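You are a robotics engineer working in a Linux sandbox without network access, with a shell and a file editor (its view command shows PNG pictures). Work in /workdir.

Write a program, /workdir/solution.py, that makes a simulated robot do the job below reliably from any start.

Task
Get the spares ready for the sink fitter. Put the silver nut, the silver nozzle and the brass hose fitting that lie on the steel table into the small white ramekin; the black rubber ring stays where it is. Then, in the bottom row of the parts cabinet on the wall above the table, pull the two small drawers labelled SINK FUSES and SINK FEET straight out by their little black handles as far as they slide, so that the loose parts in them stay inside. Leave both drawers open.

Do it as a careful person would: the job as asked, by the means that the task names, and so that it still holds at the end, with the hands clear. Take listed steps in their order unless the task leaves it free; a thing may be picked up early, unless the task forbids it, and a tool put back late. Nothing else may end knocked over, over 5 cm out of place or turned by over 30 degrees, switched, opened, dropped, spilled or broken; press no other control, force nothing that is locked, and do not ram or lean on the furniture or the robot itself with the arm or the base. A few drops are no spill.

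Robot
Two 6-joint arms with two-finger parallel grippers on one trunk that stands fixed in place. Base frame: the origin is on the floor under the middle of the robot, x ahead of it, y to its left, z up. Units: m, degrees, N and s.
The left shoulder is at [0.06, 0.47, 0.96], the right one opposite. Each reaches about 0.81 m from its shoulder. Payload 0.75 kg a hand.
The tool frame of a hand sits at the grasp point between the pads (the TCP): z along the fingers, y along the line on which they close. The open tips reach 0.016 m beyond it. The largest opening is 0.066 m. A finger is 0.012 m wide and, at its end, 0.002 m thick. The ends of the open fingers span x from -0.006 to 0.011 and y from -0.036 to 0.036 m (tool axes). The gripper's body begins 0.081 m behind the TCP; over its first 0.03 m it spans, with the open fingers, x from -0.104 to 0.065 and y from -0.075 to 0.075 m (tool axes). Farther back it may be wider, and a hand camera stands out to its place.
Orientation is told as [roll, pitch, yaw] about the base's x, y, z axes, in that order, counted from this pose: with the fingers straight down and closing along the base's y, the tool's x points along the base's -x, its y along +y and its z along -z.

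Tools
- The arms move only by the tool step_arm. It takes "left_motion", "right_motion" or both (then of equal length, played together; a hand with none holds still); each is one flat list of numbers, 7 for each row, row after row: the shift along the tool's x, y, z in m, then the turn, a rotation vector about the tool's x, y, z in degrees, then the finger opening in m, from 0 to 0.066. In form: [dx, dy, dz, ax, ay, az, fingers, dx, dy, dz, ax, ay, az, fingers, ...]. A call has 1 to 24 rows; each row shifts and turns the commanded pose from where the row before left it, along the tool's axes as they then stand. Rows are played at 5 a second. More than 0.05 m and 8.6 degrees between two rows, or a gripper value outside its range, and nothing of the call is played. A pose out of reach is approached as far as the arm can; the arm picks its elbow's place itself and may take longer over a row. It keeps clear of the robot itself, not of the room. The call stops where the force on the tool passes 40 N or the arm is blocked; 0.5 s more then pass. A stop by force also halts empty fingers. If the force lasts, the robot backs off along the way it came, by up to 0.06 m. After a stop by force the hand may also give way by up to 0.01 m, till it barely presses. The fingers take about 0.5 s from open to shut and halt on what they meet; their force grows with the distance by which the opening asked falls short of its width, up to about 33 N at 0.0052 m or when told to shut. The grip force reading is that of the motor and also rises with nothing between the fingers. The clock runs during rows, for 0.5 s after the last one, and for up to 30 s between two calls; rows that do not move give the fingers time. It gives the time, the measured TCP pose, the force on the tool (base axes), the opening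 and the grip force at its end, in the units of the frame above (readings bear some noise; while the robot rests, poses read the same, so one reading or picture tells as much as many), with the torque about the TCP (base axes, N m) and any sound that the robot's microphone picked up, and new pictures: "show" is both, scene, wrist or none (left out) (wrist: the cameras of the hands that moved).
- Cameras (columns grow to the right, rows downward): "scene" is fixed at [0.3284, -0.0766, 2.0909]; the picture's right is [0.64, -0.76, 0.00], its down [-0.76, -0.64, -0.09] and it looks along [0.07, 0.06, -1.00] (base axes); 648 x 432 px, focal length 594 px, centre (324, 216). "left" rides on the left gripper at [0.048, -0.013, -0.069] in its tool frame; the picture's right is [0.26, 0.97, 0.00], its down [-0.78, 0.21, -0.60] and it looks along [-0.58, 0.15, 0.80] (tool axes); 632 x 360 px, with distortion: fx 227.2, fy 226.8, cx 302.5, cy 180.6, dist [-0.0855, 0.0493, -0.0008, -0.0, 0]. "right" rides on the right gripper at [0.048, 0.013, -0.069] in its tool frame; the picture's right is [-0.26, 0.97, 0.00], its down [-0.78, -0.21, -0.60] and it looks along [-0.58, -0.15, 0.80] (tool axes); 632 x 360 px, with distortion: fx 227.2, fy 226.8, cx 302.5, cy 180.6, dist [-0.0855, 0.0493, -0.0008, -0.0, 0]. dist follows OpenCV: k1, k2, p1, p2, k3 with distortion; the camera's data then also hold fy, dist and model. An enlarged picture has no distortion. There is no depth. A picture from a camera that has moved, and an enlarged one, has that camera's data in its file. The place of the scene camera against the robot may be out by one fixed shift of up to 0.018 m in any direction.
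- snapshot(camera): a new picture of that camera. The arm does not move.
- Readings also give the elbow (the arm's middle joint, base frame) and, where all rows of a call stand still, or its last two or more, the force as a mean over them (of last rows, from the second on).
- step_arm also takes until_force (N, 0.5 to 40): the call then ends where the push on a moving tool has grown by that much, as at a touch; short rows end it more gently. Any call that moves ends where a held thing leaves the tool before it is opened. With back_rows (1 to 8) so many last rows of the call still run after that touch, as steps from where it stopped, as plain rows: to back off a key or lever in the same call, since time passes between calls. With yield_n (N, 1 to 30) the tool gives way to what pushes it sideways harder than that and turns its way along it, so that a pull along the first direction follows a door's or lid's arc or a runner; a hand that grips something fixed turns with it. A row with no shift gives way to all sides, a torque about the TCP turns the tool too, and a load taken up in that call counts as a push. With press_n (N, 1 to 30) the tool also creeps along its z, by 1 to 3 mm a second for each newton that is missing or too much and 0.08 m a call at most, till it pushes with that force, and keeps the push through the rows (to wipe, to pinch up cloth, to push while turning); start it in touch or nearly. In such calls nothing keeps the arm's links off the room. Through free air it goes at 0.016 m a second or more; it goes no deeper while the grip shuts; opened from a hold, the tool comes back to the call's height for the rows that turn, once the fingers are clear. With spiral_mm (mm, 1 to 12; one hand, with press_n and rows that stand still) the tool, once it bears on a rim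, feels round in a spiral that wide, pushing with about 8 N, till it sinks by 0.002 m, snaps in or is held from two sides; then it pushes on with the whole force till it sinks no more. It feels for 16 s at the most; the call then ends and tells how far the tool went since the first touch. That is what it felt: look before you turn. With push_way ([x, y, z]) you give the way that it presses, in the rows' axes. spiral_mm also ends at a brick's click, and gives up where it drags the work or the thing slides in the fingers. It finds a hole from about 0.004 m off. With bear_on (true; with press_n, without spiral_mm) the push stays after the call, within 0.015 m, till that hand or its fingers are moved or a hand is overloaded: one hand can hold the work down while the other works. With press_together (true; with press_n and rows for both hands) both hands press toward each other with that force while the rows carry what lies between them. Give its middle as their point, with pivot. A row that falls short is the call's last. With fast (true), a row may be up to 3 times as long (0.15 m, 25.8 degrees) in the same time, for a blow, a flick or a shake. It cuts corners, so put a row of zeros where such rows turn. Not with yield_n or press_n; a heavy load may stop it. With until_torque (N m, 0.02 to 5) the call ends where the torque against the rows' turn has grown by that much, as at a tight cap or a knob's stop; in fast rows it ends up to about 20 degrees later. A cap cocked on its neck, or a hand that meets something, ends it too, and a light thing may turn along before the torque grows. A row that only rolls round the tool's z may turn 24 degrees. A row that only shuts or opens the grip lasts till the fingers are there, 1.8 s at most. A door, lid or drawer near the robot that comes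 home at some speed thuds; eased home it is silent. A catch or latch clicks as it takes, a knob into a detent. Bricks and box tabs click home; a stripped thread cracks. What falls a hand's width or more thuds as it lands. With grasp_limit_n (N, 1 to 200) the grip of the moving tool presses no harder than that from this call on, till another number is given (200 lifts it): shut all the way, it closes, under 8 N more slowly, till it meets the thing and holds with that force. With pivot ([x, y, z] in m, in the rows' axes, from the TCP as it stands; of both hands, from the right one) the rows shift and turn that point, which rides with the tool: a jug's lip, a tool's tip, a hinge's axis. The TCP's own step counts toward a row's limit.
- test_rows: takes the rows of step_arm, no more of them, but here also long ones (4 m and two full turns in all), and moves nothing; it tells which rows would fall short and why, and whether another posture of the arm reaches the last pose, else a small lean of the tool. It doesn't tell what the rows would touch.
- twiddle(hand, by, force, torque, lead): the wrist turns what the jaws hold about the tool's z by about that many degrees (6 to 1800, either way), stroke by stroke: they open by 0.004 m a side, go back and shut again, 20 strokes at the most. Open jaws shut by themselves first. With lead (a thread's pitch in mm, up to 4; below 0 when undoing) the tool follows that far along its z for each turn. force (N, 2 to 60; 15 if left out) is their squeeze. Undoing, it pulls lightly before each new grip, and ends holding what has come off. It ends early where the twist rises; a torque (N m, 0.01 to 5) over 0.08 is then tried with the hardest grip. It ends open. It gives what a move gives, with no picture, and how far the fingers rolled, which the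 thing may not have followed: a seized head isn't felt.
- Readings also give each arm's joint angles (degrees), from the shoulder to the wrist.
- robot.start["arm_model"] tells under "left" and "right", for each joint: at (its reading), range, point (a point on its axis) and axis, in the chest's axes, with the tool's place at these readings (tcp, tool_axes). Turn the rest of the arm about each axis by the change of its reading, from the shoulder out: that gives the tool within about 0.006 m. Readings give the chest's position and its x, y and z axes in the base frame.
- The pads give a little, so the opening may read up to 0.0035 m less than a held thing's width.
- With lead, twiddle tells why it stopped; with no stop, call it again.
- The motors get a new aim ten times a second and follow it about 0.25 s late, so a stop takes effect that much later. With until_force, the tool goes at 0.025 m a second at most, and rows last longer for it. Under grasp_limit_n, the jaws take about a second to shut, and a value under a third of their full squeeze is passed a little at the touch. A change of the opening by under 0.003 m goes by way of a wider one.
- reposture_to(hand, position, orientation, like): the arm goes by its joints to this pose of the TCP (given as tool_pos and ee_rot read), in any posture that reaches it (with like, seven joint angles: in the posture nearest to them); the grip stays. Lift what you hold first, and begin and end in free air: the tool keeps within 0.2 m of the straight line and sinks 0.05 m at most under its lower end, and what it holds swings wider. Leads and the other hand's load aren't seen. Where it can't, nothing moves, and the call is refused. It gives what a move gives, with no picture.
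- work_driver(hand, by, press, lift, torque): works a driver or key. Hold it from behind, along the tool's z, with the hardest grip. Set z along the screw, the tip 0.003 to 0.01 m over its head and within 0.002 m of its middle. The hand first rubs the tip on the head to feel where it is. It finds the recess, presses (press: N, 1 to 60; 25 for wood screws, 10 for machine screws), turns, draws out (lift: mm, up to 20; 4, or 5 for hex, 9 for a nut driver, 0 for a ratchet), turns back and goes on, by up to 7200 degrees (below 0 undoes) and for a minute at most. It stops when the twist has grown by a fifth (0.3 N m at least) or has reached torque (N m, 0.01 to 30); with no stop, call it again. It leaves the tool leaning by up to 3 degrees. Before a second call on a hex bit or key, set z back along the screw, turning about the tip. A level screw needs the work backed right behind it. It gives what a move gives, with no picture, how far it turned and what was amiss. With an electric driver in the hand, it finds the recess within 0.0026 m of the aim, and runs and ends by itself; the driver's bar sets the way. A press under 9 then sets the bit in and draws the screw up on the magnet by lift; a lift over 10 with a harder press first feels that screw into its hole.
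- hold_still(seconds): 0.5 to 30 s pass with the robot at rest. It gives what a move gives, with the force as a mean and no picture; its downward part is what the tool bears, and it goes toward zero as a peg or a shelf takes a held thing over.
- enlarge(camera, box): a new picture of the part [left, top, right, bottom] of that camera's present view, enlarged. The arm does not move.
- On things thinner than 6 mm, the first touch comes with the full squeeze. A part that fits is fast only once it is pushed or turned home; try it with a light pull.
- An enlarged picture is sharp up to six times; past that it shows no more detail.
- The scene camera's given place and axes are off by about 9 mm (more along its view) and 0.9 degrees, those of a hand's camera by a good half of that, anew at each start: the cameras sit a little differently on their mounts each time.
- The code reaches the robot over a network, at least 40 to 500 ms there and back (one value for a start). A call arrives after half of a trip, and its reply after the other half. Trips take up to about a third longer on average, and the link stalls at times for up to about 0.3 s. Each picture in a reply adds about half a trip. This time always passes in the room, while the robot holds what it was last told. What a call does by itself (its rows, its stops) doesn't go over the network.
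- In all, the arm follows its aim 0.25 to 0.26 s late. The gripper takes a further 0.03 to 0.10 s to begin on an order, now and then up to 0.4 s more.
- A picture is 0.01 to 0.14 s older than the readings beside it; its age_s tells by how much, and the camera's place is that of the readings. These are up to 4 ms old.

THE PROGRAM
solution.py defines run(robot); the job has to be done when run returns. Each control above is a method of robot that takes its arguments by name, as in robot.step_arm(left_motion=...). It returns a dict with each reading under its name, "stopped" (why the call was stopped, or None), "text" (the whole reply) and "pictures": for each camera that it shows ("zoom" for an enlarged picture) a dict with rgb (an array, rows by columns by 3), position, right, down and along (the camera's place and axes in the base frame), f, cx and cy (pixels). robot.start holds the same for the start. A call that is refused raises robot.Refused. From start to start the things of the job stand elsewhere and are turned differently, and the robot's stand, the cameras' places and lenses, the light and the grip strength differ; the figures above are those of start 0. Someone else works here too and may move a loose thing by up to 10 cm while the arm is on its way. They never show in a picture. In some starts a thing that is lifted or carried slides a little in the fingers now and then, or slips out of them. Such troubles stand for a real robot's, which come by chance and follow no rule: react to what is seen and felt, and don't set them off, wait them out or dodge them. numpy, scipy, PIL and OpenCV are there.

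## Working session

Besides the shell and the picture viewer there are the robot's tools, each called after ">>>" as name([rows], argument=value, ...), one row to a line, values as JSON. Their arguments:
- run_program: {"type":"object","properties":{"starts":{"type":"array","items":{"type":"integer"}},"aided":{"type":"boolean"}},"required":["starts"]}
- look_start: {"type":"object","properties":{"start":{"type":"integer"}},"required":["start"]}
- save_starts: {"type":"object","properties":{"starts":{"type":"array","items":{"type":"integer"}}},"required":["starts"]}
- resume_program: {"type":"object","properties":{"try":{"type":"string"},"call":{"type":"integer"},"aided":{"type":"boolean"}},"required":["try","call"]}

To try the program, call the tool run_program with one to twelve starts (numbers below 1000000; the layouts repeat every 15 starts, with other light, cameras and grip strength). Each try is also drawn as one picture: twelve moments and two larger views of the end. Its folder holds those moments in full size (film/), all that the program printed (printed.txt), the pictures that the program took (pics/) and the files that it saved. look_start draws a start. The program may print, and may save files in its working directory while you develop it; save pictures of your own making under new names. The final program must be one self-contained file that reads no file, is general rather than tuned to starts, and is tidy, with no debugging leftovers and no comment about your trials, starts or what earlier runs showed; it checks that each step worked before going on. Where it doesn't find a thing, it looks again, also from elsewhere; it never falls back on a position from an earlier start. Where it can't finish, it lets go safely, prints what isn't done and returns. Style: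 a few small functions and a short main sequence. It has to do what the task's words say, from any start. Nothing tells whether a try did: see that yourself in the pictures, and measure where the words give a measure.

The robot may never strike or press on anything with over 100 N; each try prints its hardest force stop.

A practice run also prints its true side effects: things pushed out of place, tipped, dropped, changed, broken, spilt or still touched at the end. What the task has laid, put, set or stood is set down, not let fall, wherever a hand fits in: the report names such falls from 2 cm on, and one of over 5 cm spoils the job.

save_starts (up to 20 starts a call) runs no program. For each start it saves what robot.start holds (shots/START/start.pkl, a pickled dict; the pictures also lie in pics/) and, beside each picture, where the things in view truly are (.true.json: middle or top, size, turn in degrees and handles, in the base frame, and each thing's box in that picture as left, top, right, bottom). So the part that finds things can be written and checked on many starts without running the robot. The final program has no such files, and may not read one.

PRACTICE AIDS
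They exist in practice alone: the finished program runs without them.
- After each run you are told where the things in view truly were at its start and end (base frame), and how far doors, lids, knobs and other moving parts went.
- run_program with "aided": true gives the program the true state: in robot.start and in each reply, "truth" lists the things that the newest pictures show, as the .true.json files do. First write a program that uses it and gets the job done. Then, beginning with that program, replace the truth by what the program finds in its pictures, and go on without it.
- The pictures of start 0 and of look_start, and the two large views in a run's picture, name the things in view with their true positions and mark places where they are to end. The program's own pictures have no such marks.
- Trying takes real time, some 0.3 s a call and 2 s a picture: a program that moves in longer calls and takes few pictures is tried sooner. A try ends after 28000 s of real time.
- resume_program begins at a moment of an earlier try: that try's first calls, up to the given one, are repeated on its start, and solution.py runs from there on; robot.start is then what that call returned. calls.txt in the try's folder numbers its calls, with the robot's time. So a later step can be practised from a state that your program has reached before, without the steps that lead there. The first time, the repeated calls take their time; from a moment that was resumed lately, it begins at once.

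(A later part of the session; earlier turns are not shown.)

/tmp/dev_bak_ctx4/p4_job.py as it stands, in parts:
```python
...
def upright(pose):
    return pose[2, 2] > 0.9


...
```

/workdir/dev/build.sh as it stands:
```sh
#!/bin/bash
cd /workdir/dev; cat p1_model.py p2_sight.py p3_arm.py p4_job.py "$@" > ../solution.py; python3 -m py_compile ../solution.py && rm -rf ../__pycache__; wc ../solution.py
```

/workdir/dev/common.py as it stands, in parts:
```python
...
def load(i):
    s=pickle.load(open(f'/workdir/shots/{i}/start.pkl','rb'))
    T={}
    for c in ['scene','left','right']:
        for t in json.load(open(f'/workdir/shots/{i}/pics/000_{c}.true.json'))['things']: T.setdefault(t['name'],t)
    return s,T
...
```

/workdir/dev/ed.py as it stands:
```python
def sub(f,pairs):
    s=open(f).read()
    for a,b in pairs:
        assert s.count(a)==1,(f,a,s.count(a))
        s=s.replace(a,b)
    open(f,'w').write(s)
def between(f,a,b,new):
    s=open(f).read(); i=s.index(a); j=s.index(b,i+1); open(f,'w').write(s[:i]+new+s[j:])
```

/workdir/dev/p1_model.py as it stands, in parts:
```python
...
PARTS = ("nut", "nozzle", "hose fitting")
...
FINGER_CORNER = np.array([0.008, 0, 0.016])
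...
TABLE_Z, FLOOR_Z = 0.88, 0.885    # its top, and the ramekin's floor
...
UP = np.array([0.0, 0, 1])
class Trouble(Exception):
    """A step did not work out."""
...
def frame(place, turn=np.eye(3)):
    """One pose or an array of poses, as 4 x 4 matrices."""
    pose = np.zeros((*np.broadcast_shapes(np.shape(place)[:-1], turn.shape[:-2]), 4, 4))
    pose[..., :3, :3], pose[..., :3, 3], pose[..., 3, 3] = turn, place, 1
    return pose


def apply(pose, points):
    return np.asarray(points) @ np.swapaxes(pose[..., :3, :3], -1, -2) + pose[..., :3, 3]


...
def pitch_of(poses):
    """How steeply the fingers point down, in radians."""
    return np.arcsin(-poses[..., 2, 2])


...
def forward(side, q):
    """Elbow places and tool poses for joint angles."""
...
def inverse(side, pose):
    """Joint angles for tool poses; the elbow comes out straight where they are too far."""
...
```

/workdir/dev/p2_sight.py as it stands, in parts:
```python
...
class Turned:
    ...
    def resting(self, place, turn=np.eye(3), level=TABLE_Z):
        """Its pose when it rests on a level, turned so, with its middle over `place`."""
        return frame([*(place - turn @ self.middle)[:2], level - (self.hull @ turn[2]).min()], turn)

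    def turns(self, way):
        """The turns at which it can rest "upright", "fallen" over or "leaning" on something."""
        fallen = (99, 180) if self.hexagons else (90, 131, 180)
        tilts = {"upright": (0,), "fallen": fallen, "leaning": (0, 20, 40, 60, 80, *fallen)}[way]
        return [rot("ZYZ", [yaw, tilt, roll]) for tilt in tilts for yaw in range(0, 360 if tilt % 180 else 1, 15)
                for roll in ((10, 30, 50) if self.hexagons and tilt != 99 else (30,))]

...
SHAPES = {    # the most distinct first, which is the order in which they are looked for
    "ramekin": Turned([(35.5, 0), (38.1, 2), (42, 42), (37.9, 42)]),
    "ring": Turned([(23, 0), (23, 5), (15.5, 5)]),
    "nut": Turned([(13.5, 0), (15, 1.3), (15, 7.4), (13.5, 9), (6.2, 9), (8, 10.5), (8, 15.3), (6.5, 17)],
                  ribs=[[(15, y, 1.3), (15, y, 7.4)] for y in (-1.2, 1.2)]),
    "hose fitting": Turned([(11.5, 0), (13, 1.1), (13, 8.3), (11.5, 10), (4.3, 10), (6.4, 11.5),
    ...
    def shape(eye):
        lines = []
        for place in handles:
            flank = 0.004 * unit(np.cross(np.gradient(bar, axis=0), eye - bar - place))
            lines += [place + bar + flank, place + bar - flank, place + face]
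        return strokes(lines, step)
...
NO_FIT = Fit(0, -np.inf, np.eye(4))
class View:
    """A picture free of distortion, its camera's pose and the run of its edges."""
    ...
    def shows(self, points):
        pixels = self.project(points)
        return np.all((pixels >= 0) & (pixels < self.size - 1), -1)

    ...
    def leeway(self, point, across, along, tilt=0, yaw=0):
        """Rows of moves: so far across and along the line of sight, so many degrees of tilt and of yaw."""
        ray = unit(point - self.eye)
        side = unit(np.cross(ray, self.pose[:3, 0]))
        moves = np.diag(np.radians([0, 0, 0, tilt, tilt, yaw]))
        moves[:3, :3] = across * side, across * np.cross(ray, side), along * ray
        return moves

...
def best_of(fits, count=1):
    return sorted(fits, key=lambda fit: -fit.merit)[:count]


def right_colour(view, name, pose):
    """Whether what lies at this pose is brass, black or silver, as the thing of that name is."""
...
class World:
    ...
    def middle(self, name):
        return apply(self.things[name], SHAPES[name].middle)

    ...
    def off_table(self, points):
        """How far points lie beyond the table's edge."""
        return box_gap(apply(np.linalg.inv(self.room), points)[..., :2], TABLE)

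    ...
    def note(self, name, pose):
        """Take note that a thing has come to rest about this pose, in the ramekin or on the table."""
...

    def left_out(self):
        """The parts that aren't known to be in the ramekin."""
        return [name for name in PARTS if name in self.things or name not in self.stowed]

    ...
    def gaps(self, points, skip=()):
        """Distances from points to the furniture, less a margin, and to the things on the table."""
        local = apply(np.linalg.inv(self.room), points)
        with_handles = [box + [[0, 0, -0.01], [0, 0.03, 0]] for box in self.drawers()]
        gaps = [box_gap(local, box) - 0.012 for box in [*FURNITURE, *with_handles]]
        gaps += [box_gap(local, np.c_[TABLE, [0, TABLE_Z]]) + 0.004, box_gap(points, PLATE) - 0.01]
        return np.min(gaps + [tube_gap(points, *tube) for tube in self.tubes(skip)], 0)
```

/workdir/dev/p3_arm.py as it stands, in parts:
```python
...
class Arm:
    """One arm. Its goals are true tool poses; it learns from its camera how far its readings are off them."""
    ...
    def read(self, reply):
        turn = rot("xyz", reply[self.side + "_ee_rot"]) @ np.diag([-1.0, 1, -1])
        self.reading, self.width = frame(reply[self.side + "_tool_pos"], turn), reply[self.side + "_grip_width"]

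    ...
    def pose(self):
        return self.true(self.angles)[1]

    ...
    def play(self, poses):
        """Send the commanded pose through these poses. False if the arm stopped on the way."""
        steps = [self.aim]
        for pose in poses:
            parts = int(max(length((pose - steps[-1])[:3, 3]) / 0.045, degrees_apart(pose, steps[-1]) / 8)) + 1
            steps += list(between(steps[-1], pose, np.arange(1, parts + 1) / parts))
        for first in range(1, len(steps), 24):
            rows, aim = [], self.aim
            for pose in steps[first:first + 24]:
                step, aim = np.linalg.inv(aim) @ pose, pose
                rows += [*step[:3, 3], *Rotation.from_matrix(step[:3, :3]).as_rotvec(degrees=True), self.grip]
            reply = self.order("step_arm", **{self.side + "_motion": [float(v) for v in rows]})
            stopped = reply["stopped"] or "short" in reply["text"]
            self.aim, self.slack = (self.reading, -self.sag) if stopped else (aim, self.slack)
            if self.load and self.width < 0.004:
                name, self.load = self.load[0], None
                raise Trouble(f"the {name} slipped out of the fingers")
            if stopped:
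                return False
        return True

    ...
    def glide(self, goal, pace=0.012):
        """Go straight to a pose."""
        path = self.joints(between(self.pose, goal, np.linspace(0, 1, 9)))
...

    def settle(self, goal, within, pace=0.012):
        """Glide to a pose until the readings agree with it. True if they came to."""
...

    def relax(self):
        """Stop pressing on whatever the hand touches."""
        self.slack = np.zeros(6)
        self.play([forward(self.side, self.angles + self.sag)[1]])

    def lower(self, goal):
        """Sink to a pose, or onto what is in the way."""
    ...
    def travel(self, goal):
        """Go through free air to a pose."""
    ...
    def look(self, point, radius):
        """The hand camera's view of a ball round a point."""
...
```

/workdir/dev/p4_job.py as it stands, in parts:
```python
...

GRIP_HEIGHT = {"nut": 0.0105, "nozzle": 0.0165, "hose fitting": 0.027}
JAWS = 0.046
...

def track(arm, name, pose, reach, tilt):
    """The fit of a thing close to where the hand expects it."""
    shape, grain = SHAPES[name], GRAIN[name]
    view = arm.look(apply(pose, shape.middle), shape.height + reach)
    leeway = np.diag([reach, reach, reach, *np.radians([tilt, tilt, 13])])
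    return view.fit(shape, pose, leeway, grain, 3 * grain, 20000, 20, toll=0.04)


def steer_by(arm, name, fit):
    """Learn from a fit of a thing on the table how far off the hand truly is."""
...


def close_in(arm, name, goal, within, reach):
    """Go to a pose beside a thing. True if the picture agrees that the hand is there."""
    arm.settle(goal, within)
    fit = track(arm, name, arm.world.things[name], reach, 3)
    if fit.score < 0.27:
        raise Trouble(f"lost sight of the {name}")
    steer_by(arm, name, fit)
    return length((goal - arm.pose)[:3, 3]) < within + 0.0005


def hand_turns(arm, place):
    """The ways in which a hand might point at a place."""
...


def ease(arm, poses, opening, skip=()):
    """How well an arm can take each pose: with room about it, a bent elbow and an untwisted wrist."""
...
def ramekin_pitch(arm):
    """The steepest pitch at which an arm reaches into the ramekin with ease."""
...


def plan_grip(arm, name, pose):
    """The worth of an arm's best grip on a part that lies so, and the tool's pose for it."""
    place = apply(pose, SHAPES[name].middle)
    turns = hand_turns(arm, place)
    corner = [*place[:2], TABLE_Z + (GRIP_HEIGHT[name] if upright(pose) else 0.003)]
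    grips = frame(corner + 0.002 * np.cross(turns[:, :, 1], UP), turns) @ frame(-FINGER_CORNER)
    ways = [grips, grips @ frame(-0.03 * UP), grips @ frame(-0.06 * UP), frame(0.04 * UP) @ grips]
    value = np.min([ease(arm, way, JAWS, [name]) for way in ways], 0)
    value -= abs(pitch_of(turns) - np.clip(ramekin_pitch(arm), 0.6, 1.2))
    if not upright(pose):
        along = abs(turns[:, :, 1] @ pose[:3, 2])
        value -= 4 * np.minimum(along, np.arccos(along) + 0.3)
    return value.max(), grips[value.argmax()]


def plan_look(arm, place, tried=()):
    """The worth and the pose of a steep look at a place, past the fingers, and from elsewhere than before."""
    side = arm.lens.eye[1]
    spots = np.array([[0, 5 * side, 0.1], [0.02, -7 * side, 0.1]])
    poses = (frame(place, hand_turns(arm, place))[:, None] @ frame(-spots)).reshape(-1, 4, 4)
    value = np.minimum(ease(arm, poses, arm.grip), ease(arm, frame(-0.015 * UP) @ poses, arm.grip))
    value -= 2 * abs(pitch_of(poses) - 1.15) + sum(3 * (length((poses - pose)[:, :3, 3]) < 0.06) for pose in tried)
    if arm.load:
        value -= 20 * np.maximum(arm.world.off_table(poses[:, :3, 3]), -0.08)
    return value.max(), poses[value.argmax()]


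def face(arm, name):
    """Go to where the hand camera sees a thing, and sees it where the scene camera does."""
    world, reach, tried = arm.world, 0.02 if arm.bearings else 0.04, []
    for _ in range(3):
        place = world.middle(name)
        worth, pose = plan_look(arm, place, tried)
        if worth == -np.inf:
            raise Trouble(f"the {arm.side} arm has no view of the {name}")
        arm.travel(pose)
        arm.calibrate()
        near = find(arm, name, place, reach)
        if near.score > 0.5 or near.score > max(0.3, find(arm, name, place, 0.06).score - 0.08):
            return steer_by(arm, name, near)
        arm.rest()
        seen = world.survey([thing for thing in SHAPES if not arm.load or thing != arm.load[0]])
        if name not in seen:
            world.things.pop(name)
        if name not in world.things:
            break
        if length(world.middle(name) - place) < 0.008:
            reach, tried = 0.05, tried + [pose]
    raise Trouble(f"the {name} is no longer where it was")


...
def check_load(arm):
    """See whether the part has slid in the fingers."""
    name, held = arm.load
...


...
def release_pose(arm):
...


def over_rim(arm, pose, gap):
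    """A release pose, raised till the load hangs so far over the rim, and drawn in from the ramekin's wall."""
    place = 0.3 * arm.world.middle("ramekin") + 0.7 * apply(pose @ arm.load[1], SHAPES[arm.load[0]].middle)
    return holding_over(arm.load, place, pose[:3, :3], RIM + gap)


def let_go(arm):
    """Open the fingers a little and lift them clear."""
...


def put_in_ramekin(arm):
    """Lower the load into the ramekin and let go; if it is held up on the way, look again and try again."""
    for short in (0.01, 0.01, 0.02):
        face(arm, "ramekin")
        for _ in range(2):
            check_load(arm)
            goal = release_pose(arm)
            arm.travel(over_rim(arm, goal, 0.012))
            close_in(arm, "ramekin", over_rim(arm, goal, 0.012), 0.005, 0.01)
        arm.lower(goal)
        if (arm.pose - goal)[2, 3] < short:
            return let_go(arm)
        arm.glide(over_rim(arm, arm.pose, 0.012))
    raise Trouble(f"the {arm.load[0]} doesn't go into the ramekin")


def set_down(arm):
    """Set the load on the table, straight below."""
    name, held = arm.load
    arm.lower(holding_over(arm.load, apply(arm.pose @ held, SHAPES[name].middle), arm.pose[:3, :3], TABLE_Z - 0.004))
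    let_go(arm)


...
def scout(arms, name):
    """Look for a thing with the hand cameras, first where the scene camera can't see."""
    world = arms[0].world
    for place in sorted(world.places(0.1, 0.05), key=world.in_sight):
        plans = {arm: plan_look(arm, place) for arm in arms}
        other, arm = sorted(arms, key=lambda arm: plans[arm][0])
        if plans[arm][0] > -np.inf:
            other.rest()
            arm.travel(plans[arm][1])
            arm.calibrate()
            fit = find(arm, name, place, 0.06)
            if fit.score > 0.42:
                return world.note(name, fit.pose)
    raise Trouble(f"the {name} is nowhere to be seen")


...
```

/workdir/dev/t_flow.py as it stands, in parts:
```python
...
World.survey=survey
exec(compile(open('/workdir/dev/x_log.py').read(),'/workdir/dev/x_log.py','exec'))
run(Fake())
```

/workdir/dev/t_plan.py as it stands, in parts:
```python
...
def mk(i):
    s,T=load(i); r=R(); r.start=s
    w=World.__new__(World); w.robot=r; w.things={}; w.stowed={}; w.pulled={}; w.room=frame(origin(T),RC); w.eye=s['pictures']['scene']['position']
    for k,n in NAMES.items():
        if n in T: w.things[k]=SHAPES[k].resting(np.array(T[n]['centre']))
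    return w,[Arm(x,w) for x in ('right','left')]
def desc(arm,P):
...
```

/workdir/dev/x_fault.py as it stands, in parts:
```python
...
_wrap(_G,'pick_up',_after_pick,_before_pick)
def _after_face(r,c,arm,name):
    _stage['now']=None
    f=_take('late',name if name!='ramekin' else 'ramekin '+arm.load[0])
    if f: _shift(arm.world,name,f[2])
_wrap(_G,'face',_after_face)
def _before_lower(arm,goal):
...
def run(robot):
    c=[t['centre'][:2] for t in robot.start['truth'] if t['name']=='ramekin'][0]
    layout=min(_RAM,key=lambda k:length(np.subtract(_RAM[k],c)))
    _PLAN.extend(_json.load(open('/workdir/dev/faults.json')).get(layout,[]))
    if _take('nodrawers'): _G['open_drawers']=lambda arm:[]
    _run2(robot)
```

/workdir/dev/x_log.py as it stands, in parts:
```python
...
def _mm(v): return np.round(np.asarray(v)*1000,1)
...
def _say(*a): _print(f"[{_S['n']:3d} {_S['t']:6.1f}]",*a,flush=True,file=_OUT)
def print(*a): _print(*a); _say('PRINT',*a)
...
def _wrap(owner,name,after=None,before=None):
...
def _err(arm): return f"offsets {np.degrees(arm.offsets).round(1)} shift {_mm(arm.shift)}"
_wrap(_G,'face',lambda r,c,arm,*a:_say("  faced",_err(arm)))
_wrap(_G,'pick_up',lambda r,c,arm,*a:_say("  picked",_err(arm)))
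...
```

```bash
cd /workdir/dev; sed -i 's/fallen = (99, 180) if self.hexagons/fallen = (104, 180) if self.hexagons/; s/self.hexagons and tilt != 99 else/self.hexagons and tilt != 104 else/' p2_sight.py; cat t_track.py | head -30; cat > t_ways.py <<'EOF'
import sys,pickle,glob,time
for f in ('p1_model','p2_sight'): exec(open(f'/workdir/dev/{f}.py').read())
N={'nut':'wash arm nut','nozzle':'rinse nozzle','hose fitting':'hose tail'}
def mkview(e):
    rgb=cv2.imdecode(e['jpg'],1)[...,::-1].copy(); P=e['pose']
    return View(dict(rgb=rgb,f=e['f'],cx=e['centre'][0]+.5,cy=e['centre'][1]+.5,position=P[:3,3],right=P[:3,0],down=P[:3,1],along=P[:3,2]))
if __name__=='__main__':
 for pat in sys.argv[2:]:
  for d in sorted(glob.glob('/workdir/runs/'+pat)):
    L=pickle.load(open(d+'/log.pkl','rb'))
    for k,e in enumerate(L):
        if e['tag'].startswith('find') and e['name'] in N and e['name'][:3] in sys.argv[1] and e['reach']<0.055:
            n=e['name']; shape=SHAPES[n]; view=mkview(e); reach=e['reach']; place=apply(e['guess'],shape.middle); grain=.0003
            tilt=min(250*reach,10); leeway=np.diag([reach,reach,min(reach,.025),*np.radians([tilt,tilt,13])]); out=f"{d[-3:]}#{k} {n[:4]} t{e['truth'].get(N[n],{}).get('tilt')}"
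            t0=time.time(); res=[]
            for way in ('upright','fallen'):
                guesses=[shape.resting(place,t) for t in shape.turns(way)]; tries=int(1.5e6*reach/len(guesses)**.5); fits=[]
                for fit in best_of((view.fit(shape,p,leeway,grain,4*grain,tries) for p in guesses),6):
                    fits.append(view.fit(shape,fit.pose,view.leeway(fit.pose[:3,3],.003,.008,4,13),grain,grain))
                f=best_of(fits)[0]; res.append(f); out+=f" | {f.score:.2f} m{f.merit:.1f} t{np.degrees(np.arccos(f.pose[2,2])):.0f}"
            print(out,f"ratio {res[1].merit/res[0].merit:.2f} {time.time()-t0:.1f}s",flush=True)
EOF
export OMP_NUM_THREADS=1 OPENBLAS_NUM_THREADS=1; (python3 t_ways.py nut '017_*' '018_start261' > /tmp/a.txt & python3 t_ways.py noz,hos '017_start24[1-6]' '018_start25[68]' > /tmp/b.txt; wait); cat /tmp/a.txt /tmp/b.txt
```

```text
# replays logged close views through track(): true guess, and a guess displaced by 45 mm (nothing there)
import sys; sys.path.insert(0,'/workdir/dev')
from vis import *
import collections
print({n:len(s.loops) for n,s in SHAPES.items()})
class A:
    def look(s,*a): return s.v
a=A(); R=collections.defaultdict(list)
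for e in entries(sys.argv[1],'^[0-9]+:(nut|nozzle|hose fitting|ramekin) '):
    if e['reach']>0.02: continue
    a.v=view_of(e); n=e['name']; sh=SHAPES[n]; g=e['guess']; d=length(apply(g,sh.middle)-e['hand'][:3,3])
    kind,reach,tilt=('load',0.01,25) if e['reach']<0.01 else ('rim',0.01,3) if n=='ramekin' else ('far',0.016,3) if d>0.062 else ('mid',0.008,3) if d>0.04 else ('grip',0.004,3)
    if n=='nut':
        g=max((g@frame([0,0,0],rot('z',y)) for y in (0,13)),key=lambda g:track(a,n,g,reach,tilt).score)
    f=track(a,n,g,reach,tilt); sft=apply(f.pose,sh.middle)-apply(g,sh.middle); old=apply(e['fit'],sh.middle)-apply(g,sh.middle)
    off=frame(0.03*e['hand'][:3,1])@g
    f2=track(a,n,off,reach,tilt)
    R[n,kind].append((f.score,1000*length(sft),f2.score))
    if f.score<0.3 or length(sft-old)>0.004: print(e['id'],kind,e['tag'],f"new {f.score:.2f}",(1000*sft).round(),'old',(1000*old).round())
for k in sorted(R):
    r=np.array(R[k]); print(k,len(r),'true',np.percentile(r[:,0],[0,10,50]).round(2),'shift',np.percentile(r[:,1],[50,90,100]).round(1),'false',np.percentile(r[:,2],[50,90,100]).round(2))
241#2 nut tNone | 0.62 m6.9 t3 | 0.48 m4.3 t177 ratio 0.62 2.3s
242#2 nut tNone | 0.65 m7.4 t2 | 0.48 m4.5 t178 ratio 0.60 2.2s
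243#2 nut tNone | 0.61 m6.7 t3 | 0.50 m4.5 t177 ratio 0.67 2.3s
244#2 nut tNone | 0.60 m6.6 t3 | 0.54 m4.9 t176 ratio 0.75 2.3s
246#2 nut tNone | 0.51 m5.3 t2 | 0.45 m4.0 t180 ratio 0.75 2.4s
247#2 nut tNone | 0.67 m7.6 t2 | 0.54 m5.0 t177 ratio 0.66 2.3s
249#2 nut tNone | 0.68 m7.7 t3 | 0.57 m5.4 t177 ratio 0.69 2.3s
254#2 nut tNone | 0.62 m6.9 t1 | 0.56 m5.3 t179 ratio 0.77 2.2s
261#2 nut t0 | 0.66 m7.4 t2 | 0.51 m4.9 t178 ratio 0.66 2.3s
261#7 nut t180 | 0.50 m5.1 t1 | 0.64 m6.4 t180 ratio 1.25 1.8s
261#13 nut t180 | 0.50 m5.2 t2 | 0.70 m7.0 t180 ratio 1.35 1.9s
261#18 nut t180 | 0.50 m5.1 t1 | 0.69 m6.9 t180 ratio 1.36 1.7s
261#24 nut t180 | 0.49 m4.9 t0 | 0.69 m6.9 t180 ratio 1.41 1.8s
241#13 nozz tNone | 0.75 m8.6 t4 | 0.44 m3.8 t175 ratio 0.44 1.5s
241#24 hose tNone | 0.62 m7.0 t0 | 0.36 m2.9 t180 ratio 0.42 1.3s
242#12 nozz tNone | 0.76 m8.7 t0 | 0.50 m4.4 t179 ratio 0.51 1.2s
242#23 hose tNone | 0.65 m7.3 t1 | 0.33 m2.6 t172 ratio 0.36 1.3s
243#12 nozz tNone | 0.82 m9.5 t0 | 0.48 m4.2 t178 ratio 0.44 1.2s
243#22 hose tNone | 0.65 m7.4 t2 | 0.37 m3.1 t175 ratio 0.42 1.4s
244#14 nozz tNone | 0.69 m7.6 t0 | 0.48 m4.1 t179 ratio 0.54 1.3s
244#25 hose tNone | 0.51 m5.4 t3 | 0.32 m2.4 t165 ratio 0.44 1.8s
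246#14 nozz tNone | 0.65 m7.1 t0 | 0.36 m2.7 t178 ratio 0.39 1.2s
246#24 hose tNone | 0.56 m6.0 t1 | 0.31 m2.3 t172 ratio 0.39 1.3s
256#19 nozz t0 | 0.68 m7.5 t5 | 0.39 m3.1 t175 ratio 0.41 1.4s
256#24 nozz t0 | 0.79 m9.1 t1 | 0.53 m4.8 t178 ratio 0.52 1.2s
256#34 hose t0 | 0.63 m7.1 t0 | 0.35 m2.8 t173 ratio 0.40 1.4s
256#39 hose t104 | 0.25 m1.5 t6 | 0.46 m4.6 t104 ratio 3.18 1.4s
258#44 nozz t0 | 0.36 m3.0 t2 | 0.26 m1.4 t174 ratio 0.46 1.3s
258#51 nozz t104 | 0.22 m0.9 t7 | 0.63 m6.3 t106 ratio 6.93 1.2s
258#62 hose t0 | 0.60 m6.7 t4 | 0.40 m3.5 t174 ratio 0.52 1.2s
258#67 hose t104 | 0.21 m0.9 t8 | 0.53 m5.6 t102 ratio 6.37 1.4s
```

```bash
cd /workdir/dev; cat > /tmp/e2.py <<'EOF'
import sys; sys.path.insert(0,'/workdir/dev')
from ed import sub, between
sub('p3_arm.py',[
('''                name, self.load = self.load[0], None
''','''                (name, held), self.load = self.load, None
                self.world.lose(name, self.pose @ held)
'''),
('''    def relax(self):
''','''    def pause(self):
        """Take back the lead that overcame the joints' friction, so that they don't creep on."""
        aim, self.slack = inverse(self.side, self.aim) - self.slack, np.zeros(6)
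        self.play([forward(self.side, aim)[1]])

    def relax(self):
''')])
sub('p2_sight.py',[
('''    def left_out(self):
''','''    def lose(self, name, pose):
        """Take note that a part fell from this pose: into the ramekin if that is below, else to a place unknown."""
        self.note(name, pose)
        self.things.pop(name, None)

    def left_out(self):
''')])
between('p4_job.py','GRIP_HEIGHT =','def track(','''GRIP_HEIGHTS = {"nut": (0.0105, 0.0105), "nozzle": (0.0165, 0.012), "hose fitting": (0.024, 0.018)}    # highest, lowest
JAWS = 0.046
RIM = TABLE_Z + SHAPES["ramekin"].height
GRAIN = {**dict.fromkeys(SHAPES, 0.0003), "ramekin": 0.0006}


def find(arm, name, place, reach):
    """The best fit of a thing, however it may lie, that the hand camera shows within reach of a place."""
    shape, grain, fits = SHAPES[name], GRAIN[name], [NO_FIT]
    view = arm.look(place, shape.height + reach)
    tilt = min(250 * reach, 10)
    leeway = np.diag([reach, reach, min(reach, 0.025), *np.radians([tilt, tilt, 13])])
    for way in ("upright", "fallen") if name in PARTS else ("upright",):
        guesses = [shape.resting(place, turn) for turn in shape.turns(way)]
        tries = int(1.5e6 * reach / len(guesses) ** 0.5)
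        for fit in best_of((view.fit(shape, pose, leeway, grain, 4 * grain, tries) for pose in guesses), 6):
            fit = view.fit(shape, fit.pose, view.leeway(fit.pose[:3, 3], 0.003, 0.008, 4, 13), grain, grain)
            whole = view.shows(apply(fit.pose, shape.hull)).mean() > 0.75
            if whole and arm.world.off_table(fit.pose[:3, 3]) < 0.02 and right_colour(view, name, fit.pose):
                fits.append(fit)
    return best_of(fits)[0]


''')
sub('p4_job.py',[
('''    arm.settle(goal, within)
    fit = track(''','''    arm.settle(goal, within)
    arm.pause()
    fit = track('''),
('''def close_in(arm''','''def spot(arm, name, reach):
    """Steer by a thing if the hand camera sees it about where it is thought to be. True if so."""
    place = arm.world.middle(name)
    near = find(arm, name, place, reach)
    there = near.score > 0.5 or near.score > max(0.36, find(arm, name, place, 0.06).score - 0.08)
    if there:
        steer_by(arm, name, near)
    return there


def close_in(arm'''),
('''        near = find(arm, name, place, reach)
        if near.score > 0.5 or near.score > max(0.3, find(arm, name, place, 0.06).score - 0.08):
            return steer_by(arm, name, near)
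''','''        if spot(arm, name, reach):
            return
'''),
])
between('p4_job.py','def plan_grip(','def plan_look(','''def plan_grip(arm, name, pose):
    """The worth of an arm's best grip on a part that lies so, and the tool's pose for it.

    The grip is as deep, and as steep, as the way into the ramekin allows, and leaves the camera's view free.
    """
    place, pitch = apply(pose, SHAPES[name].middle), np.clip(ramekin_pitch(arm), 0.6, 1.2)
    turns = hand_turns(arm, place)
    corner = [*place[:2], TABLE_Z + (np.interp(pitch, [0.6, 1], GRIP_HEIGHTS[name]) if upright(pose) else 0.003)]
    grips = frame(corner + 0.002 * np.cross(turns[:, :, 1], UP), turns) @ frame(-FINGER_CORNER)
    ways = [grips, grips @ frame(-0.03 * UP), grips @ frame(-0.06 * UP), frame(0.04 * UP) @ grips]
    sight = arm.world.gaps(np.linspace(place, apply(ways[1], arm.lens.eye), 12)[2:], [name]).min(0)
    value = np.min([ease(arm, way, JAWS, [name]) for way in ways], 0)
    value += 100 * np.minimum(sight - 0.01, 0) - abs(pitch_of(turns) - pitch)
    if not upright(pose):
        along = abs(turns[:, :, 1] @ pose[:3, 2])
        value -= 4 * np.minimum(along, np.arccos(along) + 0.3)
    return value.max(), grips[value.argmax()]


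''')
between('p4_job.py','def put_in_ramekin(','def set_down(','''def put_in_ramekin(arm):
    """Carry the load low to the ramekin, lower it and let go; if it is held up on the way down, try again."""
    for short in (0.01, 0.01, 0.02):
        arm.travel(over_rim(arm, release_pose(arm)))
        if not spot(arm, "ramekin", 0.02):
            face(arm, "ramekin")
        check_load(arm)
        goal = release_pose(arm)
        arm.travel(over_rim(arm, goal))
        close_in(arm, "ramekin", over_rim(arm, goal), 0.005, 0.01)
        arm.lower(goal)
        if (arm.pose - goal)[2, 3] < short:
            return let_go(arm)
        arm.glide(over_rim(arm, arm.pose))
    raise Trouble(f"the {arm.load[0]} doesn't go into the ramekin")


''')
sub('p4_job.py',[
('''def over_rim(arm, pose, gap):
    """A release pose, raised till the load hangs so far over the rim, and drawn in from the ramekin's wall."""''','''def over_rim(arm, pose):
    """A release pose, raised till the load hangs just over the rim, and drawn in from the ramekin's wall."""'''),
('RIM + gap)','RIM + 0.012)'),
('''            if fit.score > 0.42:
                return world.note(name, fit.pose)
''','''            rivals = (find(arm, rival, apply(fit.pose, SHAPES[name].middle), 0.025) for rival in ("ring", *PARTS) if rival != name)
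            if fit.score > 0.42 and all(rival.merit < fit.merit for rival in rivals):
                return world.note(name, fit.pose)
'''),
('''first where the scene camera can't see."""''','''first where the scene camera can't see, and tell it from the others."""'''),
])
sub('t_plan.py',[("return w,[Arm(x,w) for x in ('right','left')]","return w,[Arm(x,w) for x in ('right','left')]")])
EOF
python3 /tmp/e2.py; export OMP_NUM_THREADS=1 OPENBLAS_NUM_THREADS=1; (python3 t_plan.py 0 1 2 3 4 5 6 7 > /tmp/a.txt 2>&1 &  python3 t_plan.py 8 9 10 11 12 13 14 > /tmp/b.txt 2>&1; wait); cat /tmp/a.txt /tmp/b.txt | sed -E 's/ q4 [-0-9]+ q5 [-0-9]+//g; s/ [0-9.]+s$//'
```

```text
== layout 0 {'right': (0.768, 25), 'left': (0.678, 55)}
  nut    [(2.3, -4.5), (2.5, 2.2)] left  pitch 55 dh 0 bend 46 | pitch 50 dh -0 bend 36 fall 1 slot [16. -8.]
  nozzle [(-inf, -2.4), (2.5, 1.0)] left  pitch 55 dh -0 bend 78 | pitch 55 dh -0 bend 44 fall 13 slot [-12.  12.]
  hose f [(2.4, 0.6), (2.0, 0.9)] right pitch 45 dh -0 bend 85 | pitch 25 dh 13 bend 43 fall 10 slot [-16. -12.]
== layout 1 {'right': (0.707, 45), 'left': (0.617, 70)}
  nut    [(2.5, 1.7), (2.5, 2.5)] left  pitch 70 dh -0 bend 52 | pitch 60 dh -0 bend 50 fall 1 slot [16. -8.]
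  nozzle [(2.5, 1.5), (1.0, 1.3)] right pitch 50 dh 0 bend 103 | pitch 40 dh -1 bend 38 fall 11 slot [ 0. 20.]
  hose f [(2.5, 1.6), (1.3, 1.6)] right pitch 45 dh 0 bend 81 | pitch 45 dh -1 bend 46 fall 12 slot [-20.  -4.]
== layout 2 {'right': (0.705, 45), 'left': (0.835, 25)}
  nut    [(2.5, 1.7), (2.5, -inf)] right pitch 50 dh -0 bend 104 | pitch 40 dh -13 bend 37 fall 7 slot [16.  8.]
  nozzle [(2.5, 0.7), (2.4, -inf)] right pitch 45 dh -0 bend 82 | pitch 45 dh 0 bend 49 fall 16 slot [-16. -12.]
  hose f [(2.5, 0.9), (0.9, -inf)] right pitch 50 dh -0 bend 92 | pitch 45 dh -2 bend 43 fall 11 slot [-16.  12.]
== layout 3 {'right': (0.809, 25), 'left': (0.601, 75)}
  nut    [(2.5, -inf), (2.5, 2.5)] left  pitch 70 dh -0 bend 64 | pitch 65 dh -0 bend 48 fall 1 slot [16. -8.]
  nozzle [(2.3, -inf), (2.5, 2.1)] left  pitch 70 dh 0 bend 40 | pitch 75 dh -11 bend 45 fall 1 slot [-12.  12.]
  hose f [(2.4, -inf), (2.3, 1.1)] left  pitch 60 dh 0 bend 39 | pitch 70 dh 2 bend 45 fall 10 slot [-12. -16.]
== layout 4 {'right': (0.727, 35), 'left': (0.651, 60)}
  nut    [(2.3, 1.2), (2.5, 2.5)] left  pitch 60 dh 0 bend 42 | pitch 55 dh -0 bend 42 fall 1 slot [16. -8.]
  nozzle [(2.5, 1.3), (2.2, 1.4)] right pitch 40 dh 0 bend 76 | pitch 30 dh -1 bend 41 fall 13 slot [ 4. 20.]
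  hose f [(2.5, 1.8), (-inf, 1.4)] right pitch 35 dh -0 bend 42 | pitch 40 dh -1 bend 44 fall 9 slot [-20.  -4.]
== layout 5 {'right': (0.757, 30), 'left': (0.728, 35)}
  nut    [(2.2, 0.0), (2.5, 1.2)] left  pitch 40 dh 0 bend 73 | pitch 30 dh -0 bend 40 fall 16 slot [16. -8.]
  nozzle [(2.5, 1.1), (2.5, 1.1)] left  pitch 35 dh -0 bend 45 | pitch 40 dh -1 bend 42 fall 17 slot [-4. 20.]
  hose f [(2.4, 1.5), (2.5, 1.6)] left  pitch 40 dh -0 bend 64 | pitch 40 dh 2 bend 41 fall 10 slot [-20.  -4.]
== layout 6 {'right': (0.753, 30), 'left': (0.734, 30)}
  nut    [(2.3, 0.5), (2.5, 1.1)] left  pitch 40 dh 0 bend 53 | pitch 30 dh -0 bend 37 fall 16 slot [16. -8.]
  nozzle [(2.3, 1.3), (2.5, 0.9)] right pitch 50 dh 0 bend 55 | pitch 35 dh -0 bend 40 fall 15 slot [-16. -12.]
  hose f [(2.4, 1.6), (2.5, 1.7)] left  pitch 40 dh 0 bend 60 | pitch 35 dh -1 bend 47 fall 10 slot [-4. 20.]
== layout 7 {'right': (0.861, 25), 'left': (0.693, 50)}
  nut    [(2.5, -inf), (2.5, 2.0)] left  pitch 50 dh 0 bend 71 | pitch 40 dh -0 bend 45 fall 7 slot [16. -8.]
  nozzle [(2.4, -inf), (2.5, 0.8)] left  pitch 50 dh 0 bend 61 | pitch 50 dh -13 bend 44 fall 14 slot [-12.  12.]
  hose f [(2.5, -inf), (-2.6, 0.8)] right pitch 35 dh -0 bend 46 RELAY
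== layout 8 {'right': (0.666, 55), 'left': (0.735, 30)}
  nut    [(2.5, 2.4), (-inf, 0.7)] right pitch 55 dh -0 bend 76 | pitch 50 dh -12 bend 42 fall 1 slot [16.  8.]
  nozzle [(2.5, 1.0), (2.4, 1.2)] left  pitch 45 dh -0 bend 79 | pitch 30 dh 1 bend 38 fall 14 slot [  0. -20.]
  hose f [(2.5, 1.5), (2.5, 1.7)] left  pitch 40 dh 0 bend 67 | pitch 35 dh 1 bend 47 fall 10 slot [-20.   4.]
== layout 9 {'right': (0.796, 25), 'left': (0.706, 45)}
  nut    [(2.4, -inf), (2.5, 1.6)] left  pitch 45 dh -0 bend 48 | pitch 40 dh -0 bend 38 fall 10 slot [16. -8.]
  nozzle [(2.5, -inf), (2.4, 0.9)] left  pitch 40 dh -0 bend 37 | pitch 45 dh -1 bend 45 fall 14 slot [-8. 12.]
  hose f [(2.5, -2.3), (-inf, 0.9)] right pitch 40 dh 0 bend 61 RELAY
== layout 10 {'right': (0.763, 30), 'left': (0.61, 75)}
  nut    [(2.4, -3.0), (2.5, 2.5)] left  pitch 70 dh 0 bend 53 | pitch 60 dh -0 bend 52 fall 1 slot [16. -8.]
  nozzle [(2.3, 0.5), (2.3, 1.8)] left  pitch 55 dh 0 bend 40 | pitch 75 dh -11 bend 41 fall 1 slot [-12.  12.]
  hose f [(2.4, 0.0), (2.3, 0.9)] left  pitch 55 dh 0 bend 41 | pitch 50 dh -35 bend 64 fall 8 slot [-12. -16.]
== layout 11 {'right': (0.735, 30), 'left': (0.791, 25)}
  nut    [(2.3, 1.1), (2.5, -inf)] right pitch 50 dh -0 bend 103 | pitch 30 dh 0 bend 36 fall 14 slot [16.  8.]
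  nozzle [(2.5, 0.8), (2.4, -0.5)] right pitch 40 dh -0 bend 67 | pitch 40 dh 1 bend 40 fall 17 slot [ -8. -20.]
  hose f [(2.5, 1.4), (2.4, -0.7)] right pitch 40 dh 0 bend 60 | pitch 35 dh -2 bend 46 fall 10 slot [-20.   4.]
== layout 12 {'right': (0.669, 55), 'left': (0.6, 75)}
  nut    [(2.5, 2.4), (-inf, 2.3)] right pitch 55 dh 0 bend 103 | pitch 50 dh 0 bend 42 fall 1 slot [12. 12.]
  nozzle [(2.5, 0.9), (2.2, 2.4)] left  pitch 50 dh -0 bend 40 | pitch 60 dh -23 bend 53 fall 1 slot [  8. -20.]
  hose f [(2.5, 1.7), (-inf, 1.4)] right pitch 50 dh 0 bend 51 | pitch 55 dh -25 bend 43 fall 9 slot [-20.  -4.]
== layout 13 {'right': (0.742, 30), 'left': (0.8, 25)}
  nut    [(2.2, 0.8), (2.5, -inf)] right pitch 55 dh -0 bend 107 | pitch 30 dh -0 bend 33 fall 13 slot [12. 12.]
  nozzle [(2.5, 0.5), (2.5, -inf)] right pitch 40 dh 0 bend 67 | pitch 35 dh -0 bend 44 fall 16 slot [-16.  -8.]
  hose f [(2.5, 0.6), (-inf, -inf)] right pitch 40 dh -0 bend 77 | pitch 30 dh 2 bend 46 fall 11 slot [  4. -20.]
== layout 14 {'right': (0.699, 45), 'left': (0.679, 50)}
  nut    [(2.5, 1.9), (2.2, 2.1)] right pitch 50 dh 0 bend 106 | pitch 40 dh -0 bend 42 fall 7 slot [12. 12.]
  nozzle [(2.5, 0.7), (2.3, 2.1)] left  pitch 35 dh 0 bend 39 | pitch 45 dh -12 bend 42 fall 4 slot [  8. -20.]
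  hose f [(2.5, 1.7), (2.5, 1.7)] left  pitch 50 dh -0 bend 63 | pitch 55 dh 13 bend 42 fall 8 slot [-20.   4.]
```

```bash
cd /workdir/dev; python3 - <<'EOF'
import sys,json; sys.path.insert(0,'.')
from ed import sub
sub('p4_job.py',[('"nozzle": (0.0165, 0.012), "hose fitting": (0.024, 0.018)}','"nozzle": (0.0165, 0.013), "hose fitting": (0.025, 0.021)}'),
('np.interp(pitch, [0.6, 1],','np.interp(pitch, [0.7, 1.1],')])
sub('x_fault.py',[('''def _after_face(r,c,arm,name):
    _stage['now']=None
''','''def _after_face(r,c,arm,name,reach):
    _stage['now']=None
    if not r: return
'''),("_wrap(_G,'face',_after_face)","_wrap(_G,'spot',_after_face)")])
sub('x_log.py',[('''_wrap(_G,'face',lambda r,c,arm,*a:_say("  faced",_err(arm)))''','''_wrap(_G,'spot',lambda r,c,arm,*a:_say("  spot",r,_err(arm)))
_wrap(Arm,'pause',lambda r,c,arm:_say(f"  pause moved {_mm((arm.pose-c)[:3,3])}"),lambda arm:arm.pose)''')])
N=['nodrawers',None]
F={1:[N,['carry','nut',0.5],['carry','nozzle',0.5],['carry','hose fitting',0.5]],
 3:[N,['carry','nut',0.3],['carry','nozzle',0.8],['carry','hose fitting',0.7]],
 4:[N,['rim','nut'],['rim','nozzle'],['rim','hose fitting']],
 10:[N,['ramekin','nut',[0.04,-0.03]],['ramekin','nozzle',[-0.02,0.01]],['ramekin','hose fitting',[0.05,-0.06]]],
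 12:[N,['ramekin','nut',[0.0,0.03]],['ramekin','nozzle',[0.06,0.07]],['ramekin','hose fitting',[-0.012,0.012]]],
 14:[N,['carry','nut',0.7],['carry','nozzle',0.7],['carry','hose fitting',0.8]],
 6:[N,['carry','nut',0.7],['carry','nozzle',0.4],['carry','hose fitting',0.6]],
 8:[N,['carry','nut',0.5],['carry','nozzle',0.6],['carry','hose fitting',0.5]]}
json.dump(F,open('faults.json','w'))
EOF
export OMP_NUM_THREADS=1 OPENBLAS_NUM_THREADS=1; python3 t_flow.py 2 2>&1 | tail -3; grep -E "detour|==|PRINT|release" /tmp/trace.txt | cut -c1-150 | head -24;  python3 t_flow.py 4 nozzle 2>&1 | tail -3;  ./build.sh x_log.py x_fault.py
```

```text
out of the right arm's reach
out of the right arm's reach
Not done: SINK FUSES is not fully open; SINK FEET is not fully open.
[ 10    9.7] == pick_up right ['nut']
[ 25   25.5] == put_in_ramekin right []
[ 25   25.5]   release plan fall 7 slot [17.4  8.5] held [16.2 -0.  22.8] at [ 674.8 -101.   921.6] pitch 40 q [ 34.  63.  37. -18.  32.  24.]
[ 25   25.5]   detour via [ -8.   8.  -7.  -8. -20.  19.] least gap 20
[ 29   31.9]   detour via [  5.  -4.   6. -10.   1.   6.] least gap 13
[ 32   34.8]   release plan fall 7 slot [17.4  8.5] held [16.2 -0.  22.8] at [ 674.8 -101.   921.6] pitch 40 q [ 34.  63.  37. -18.  32.  24.]
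[ 32   34.8]   detour via [ -0.   0.   5. -20. -11.   9.] least gap 14
[ 40   47.7]   detour via [ -1.  11.   5. -12.  -3.   4.] least gap 25
[ 48   52.8] == pick_up right ['nozzle']
[ 63   69.6] == put_in_ramekin right []
[ 63   69.6]   release plan fall 15 slot [ -3.9 -16. ] held [20.4 -0.  25.8] at [ 656.5 -124.3  932.8] pitch 45 q [ 32.  57.  44. -14.  36.  19.]
[ 63   69.6]   detour via [ -6.   8.  -9. -28. -13.   8.] least gap 17
[ 66   74.7]   detour via [-2.  1.  2.  8. -6. 12.] least gap 9
[ 69   77.2]   release plan fall 15 slot [ -3.9 -16. ] held [20.4 -0.  25.8] at [ 656.5 -124.3  932.8] pitch 45 q [ 32.  57.  44. -14.  36.  19.]
[ 69   77.2]   detour via [ 2. -2.  3.  2.  2.  3.] least gap 12
[ 77   88.9]   detour via [-15.  20.   2. -32. -41.  24.] least gap 7
[ 86   95.3] == pick_up right ['hose fitting']
[101  111.7] == put_in_ramekin right []
[101  111.7]   release plan fall 8 slot [-14.6   8.8] held [24.9 -0.  33.3] at [ 644.3 -101.2  934.9] pitch 45 q [33. 56. 44. -2. 35.  3.]
[101  111.7]   detour via [  3.   1.  -0. -12.  -3.  10.] least gap 10
[104  115.6]   detour via [  2.  -3.   6. -14.   0.  -1.] least gap 7
[107  118.3]   release plan fall 8 slot [-14.6   8.8] held [24.9 -0.  33.3] at [ 644.3 -101.2  934.9] pitch 45 q [33. 56. 44. -2. 35.  3.]
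[107  118.3]   detour via [ 1. -5. 10. -2. -7. 15.] least gap 9
[115  130.8]   detour via [-12.  22.  -6. -31. -36.  19.] least gap 6
out of the right arm's reach
out of the right arm's reach
Not done: the nozzle is not in the ramekin; SINK FUSES is not fully open; SINK FEET is not fully open.
 1461  8663 75540 ../solution.py
```

```bash
cd /workdir; ls; ls dev; wc -l dev/p*.py solution.py; cat dev/build.sh; cat dev/faults.json
```

```text
dev
pics
runs
shots
solution.py
start0
build.sh
common.py
ed.py
faults.json
lib0.py
mont.py
old
ov.py
p1_model.py
p2_sight.py
p3_arm.py
p4_job.py
ramekins.json
show.py
showlog.py
t_bias.py
t_bias2.py
t_bias3.py
t_cab.py
t_cab2.py
t_dims.py
t_dims2.py
t_edge.py
t_fing.py
t_flow.py
t_label.py
t_plan.py
t_plate.py
t_ram.py
t_reach.py
t_room.py
t_slide.py
t_surv.py
t_surv2.py
t_sysid.py
t_tab.py
t_track.py
t_ways.py
tr.sh
vis.py
x_base.py
x_data.py
x_fault.py
x_flip.py
x_fric.py
x_job.py
x_log.py
x_peek.py
x_sysid.py
x_truth.py
   162 dev/p1_model.py
   390 dev/p2_sight.py
   240 dev/p3_arm.py
   507 dev/p4_job.py
  1461 solution.py
  2760 total
#!/bin/bash
cd /workdir/dev; cat p1_model.py p2_sight.py p3_arm.py p4_job.py "$@" > ../solution.py; python3 -m py_compile ../solution.py && rm -rf ../__pycache__; wc ../solution.py
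{"1": [["nodrawers", null], ["carry", "nut", 0.5], ["carry", "nozzle", 0.5], ["carry", "hose fitting", 0.5]], "3": [["nodrawers", null], ["carry", "nut", 0.3], ["carry", "nozzle", 0.8], ["carry", "hose fitting", 0.7]], "4": [["nodrawers", null], ["rim", "nut"], ["rim", "nozzle"], ["rim", "hose fitting"]], "10": [["nodrawers", null], ["ramekin", "nut", [0.04, -0.03]], ["ramekin", "nozzle", [-0.02, 0.01]], ["ramekin", "hose fitting", [0.05, -0.06]]], "12": [["nodrawers", null], ["ramekin", "nut", [0.0, 0.03]], ["ramekin", "nozzle", [0.06, 0.07]], ["ramekin", "hose fitting", [-0.012, 0.012]]], "14": [["nodrawers", null], ["carry", "nut", 0.7], ["carry", "nozzle", 0.7], ["carry", "hose fitting", 0.8]], "6": [["nodrawers", null], ["carry", "nut", 0.7], ["carry", "nozzle", 0.4], ["carry", "hose fitting", 0.6]], "8": [["nodrawers", null], ["carry", "nut", 0.5], ["carry", "nozzle", 0.6], ["carry", "hose fitting", 0.5]]}
```

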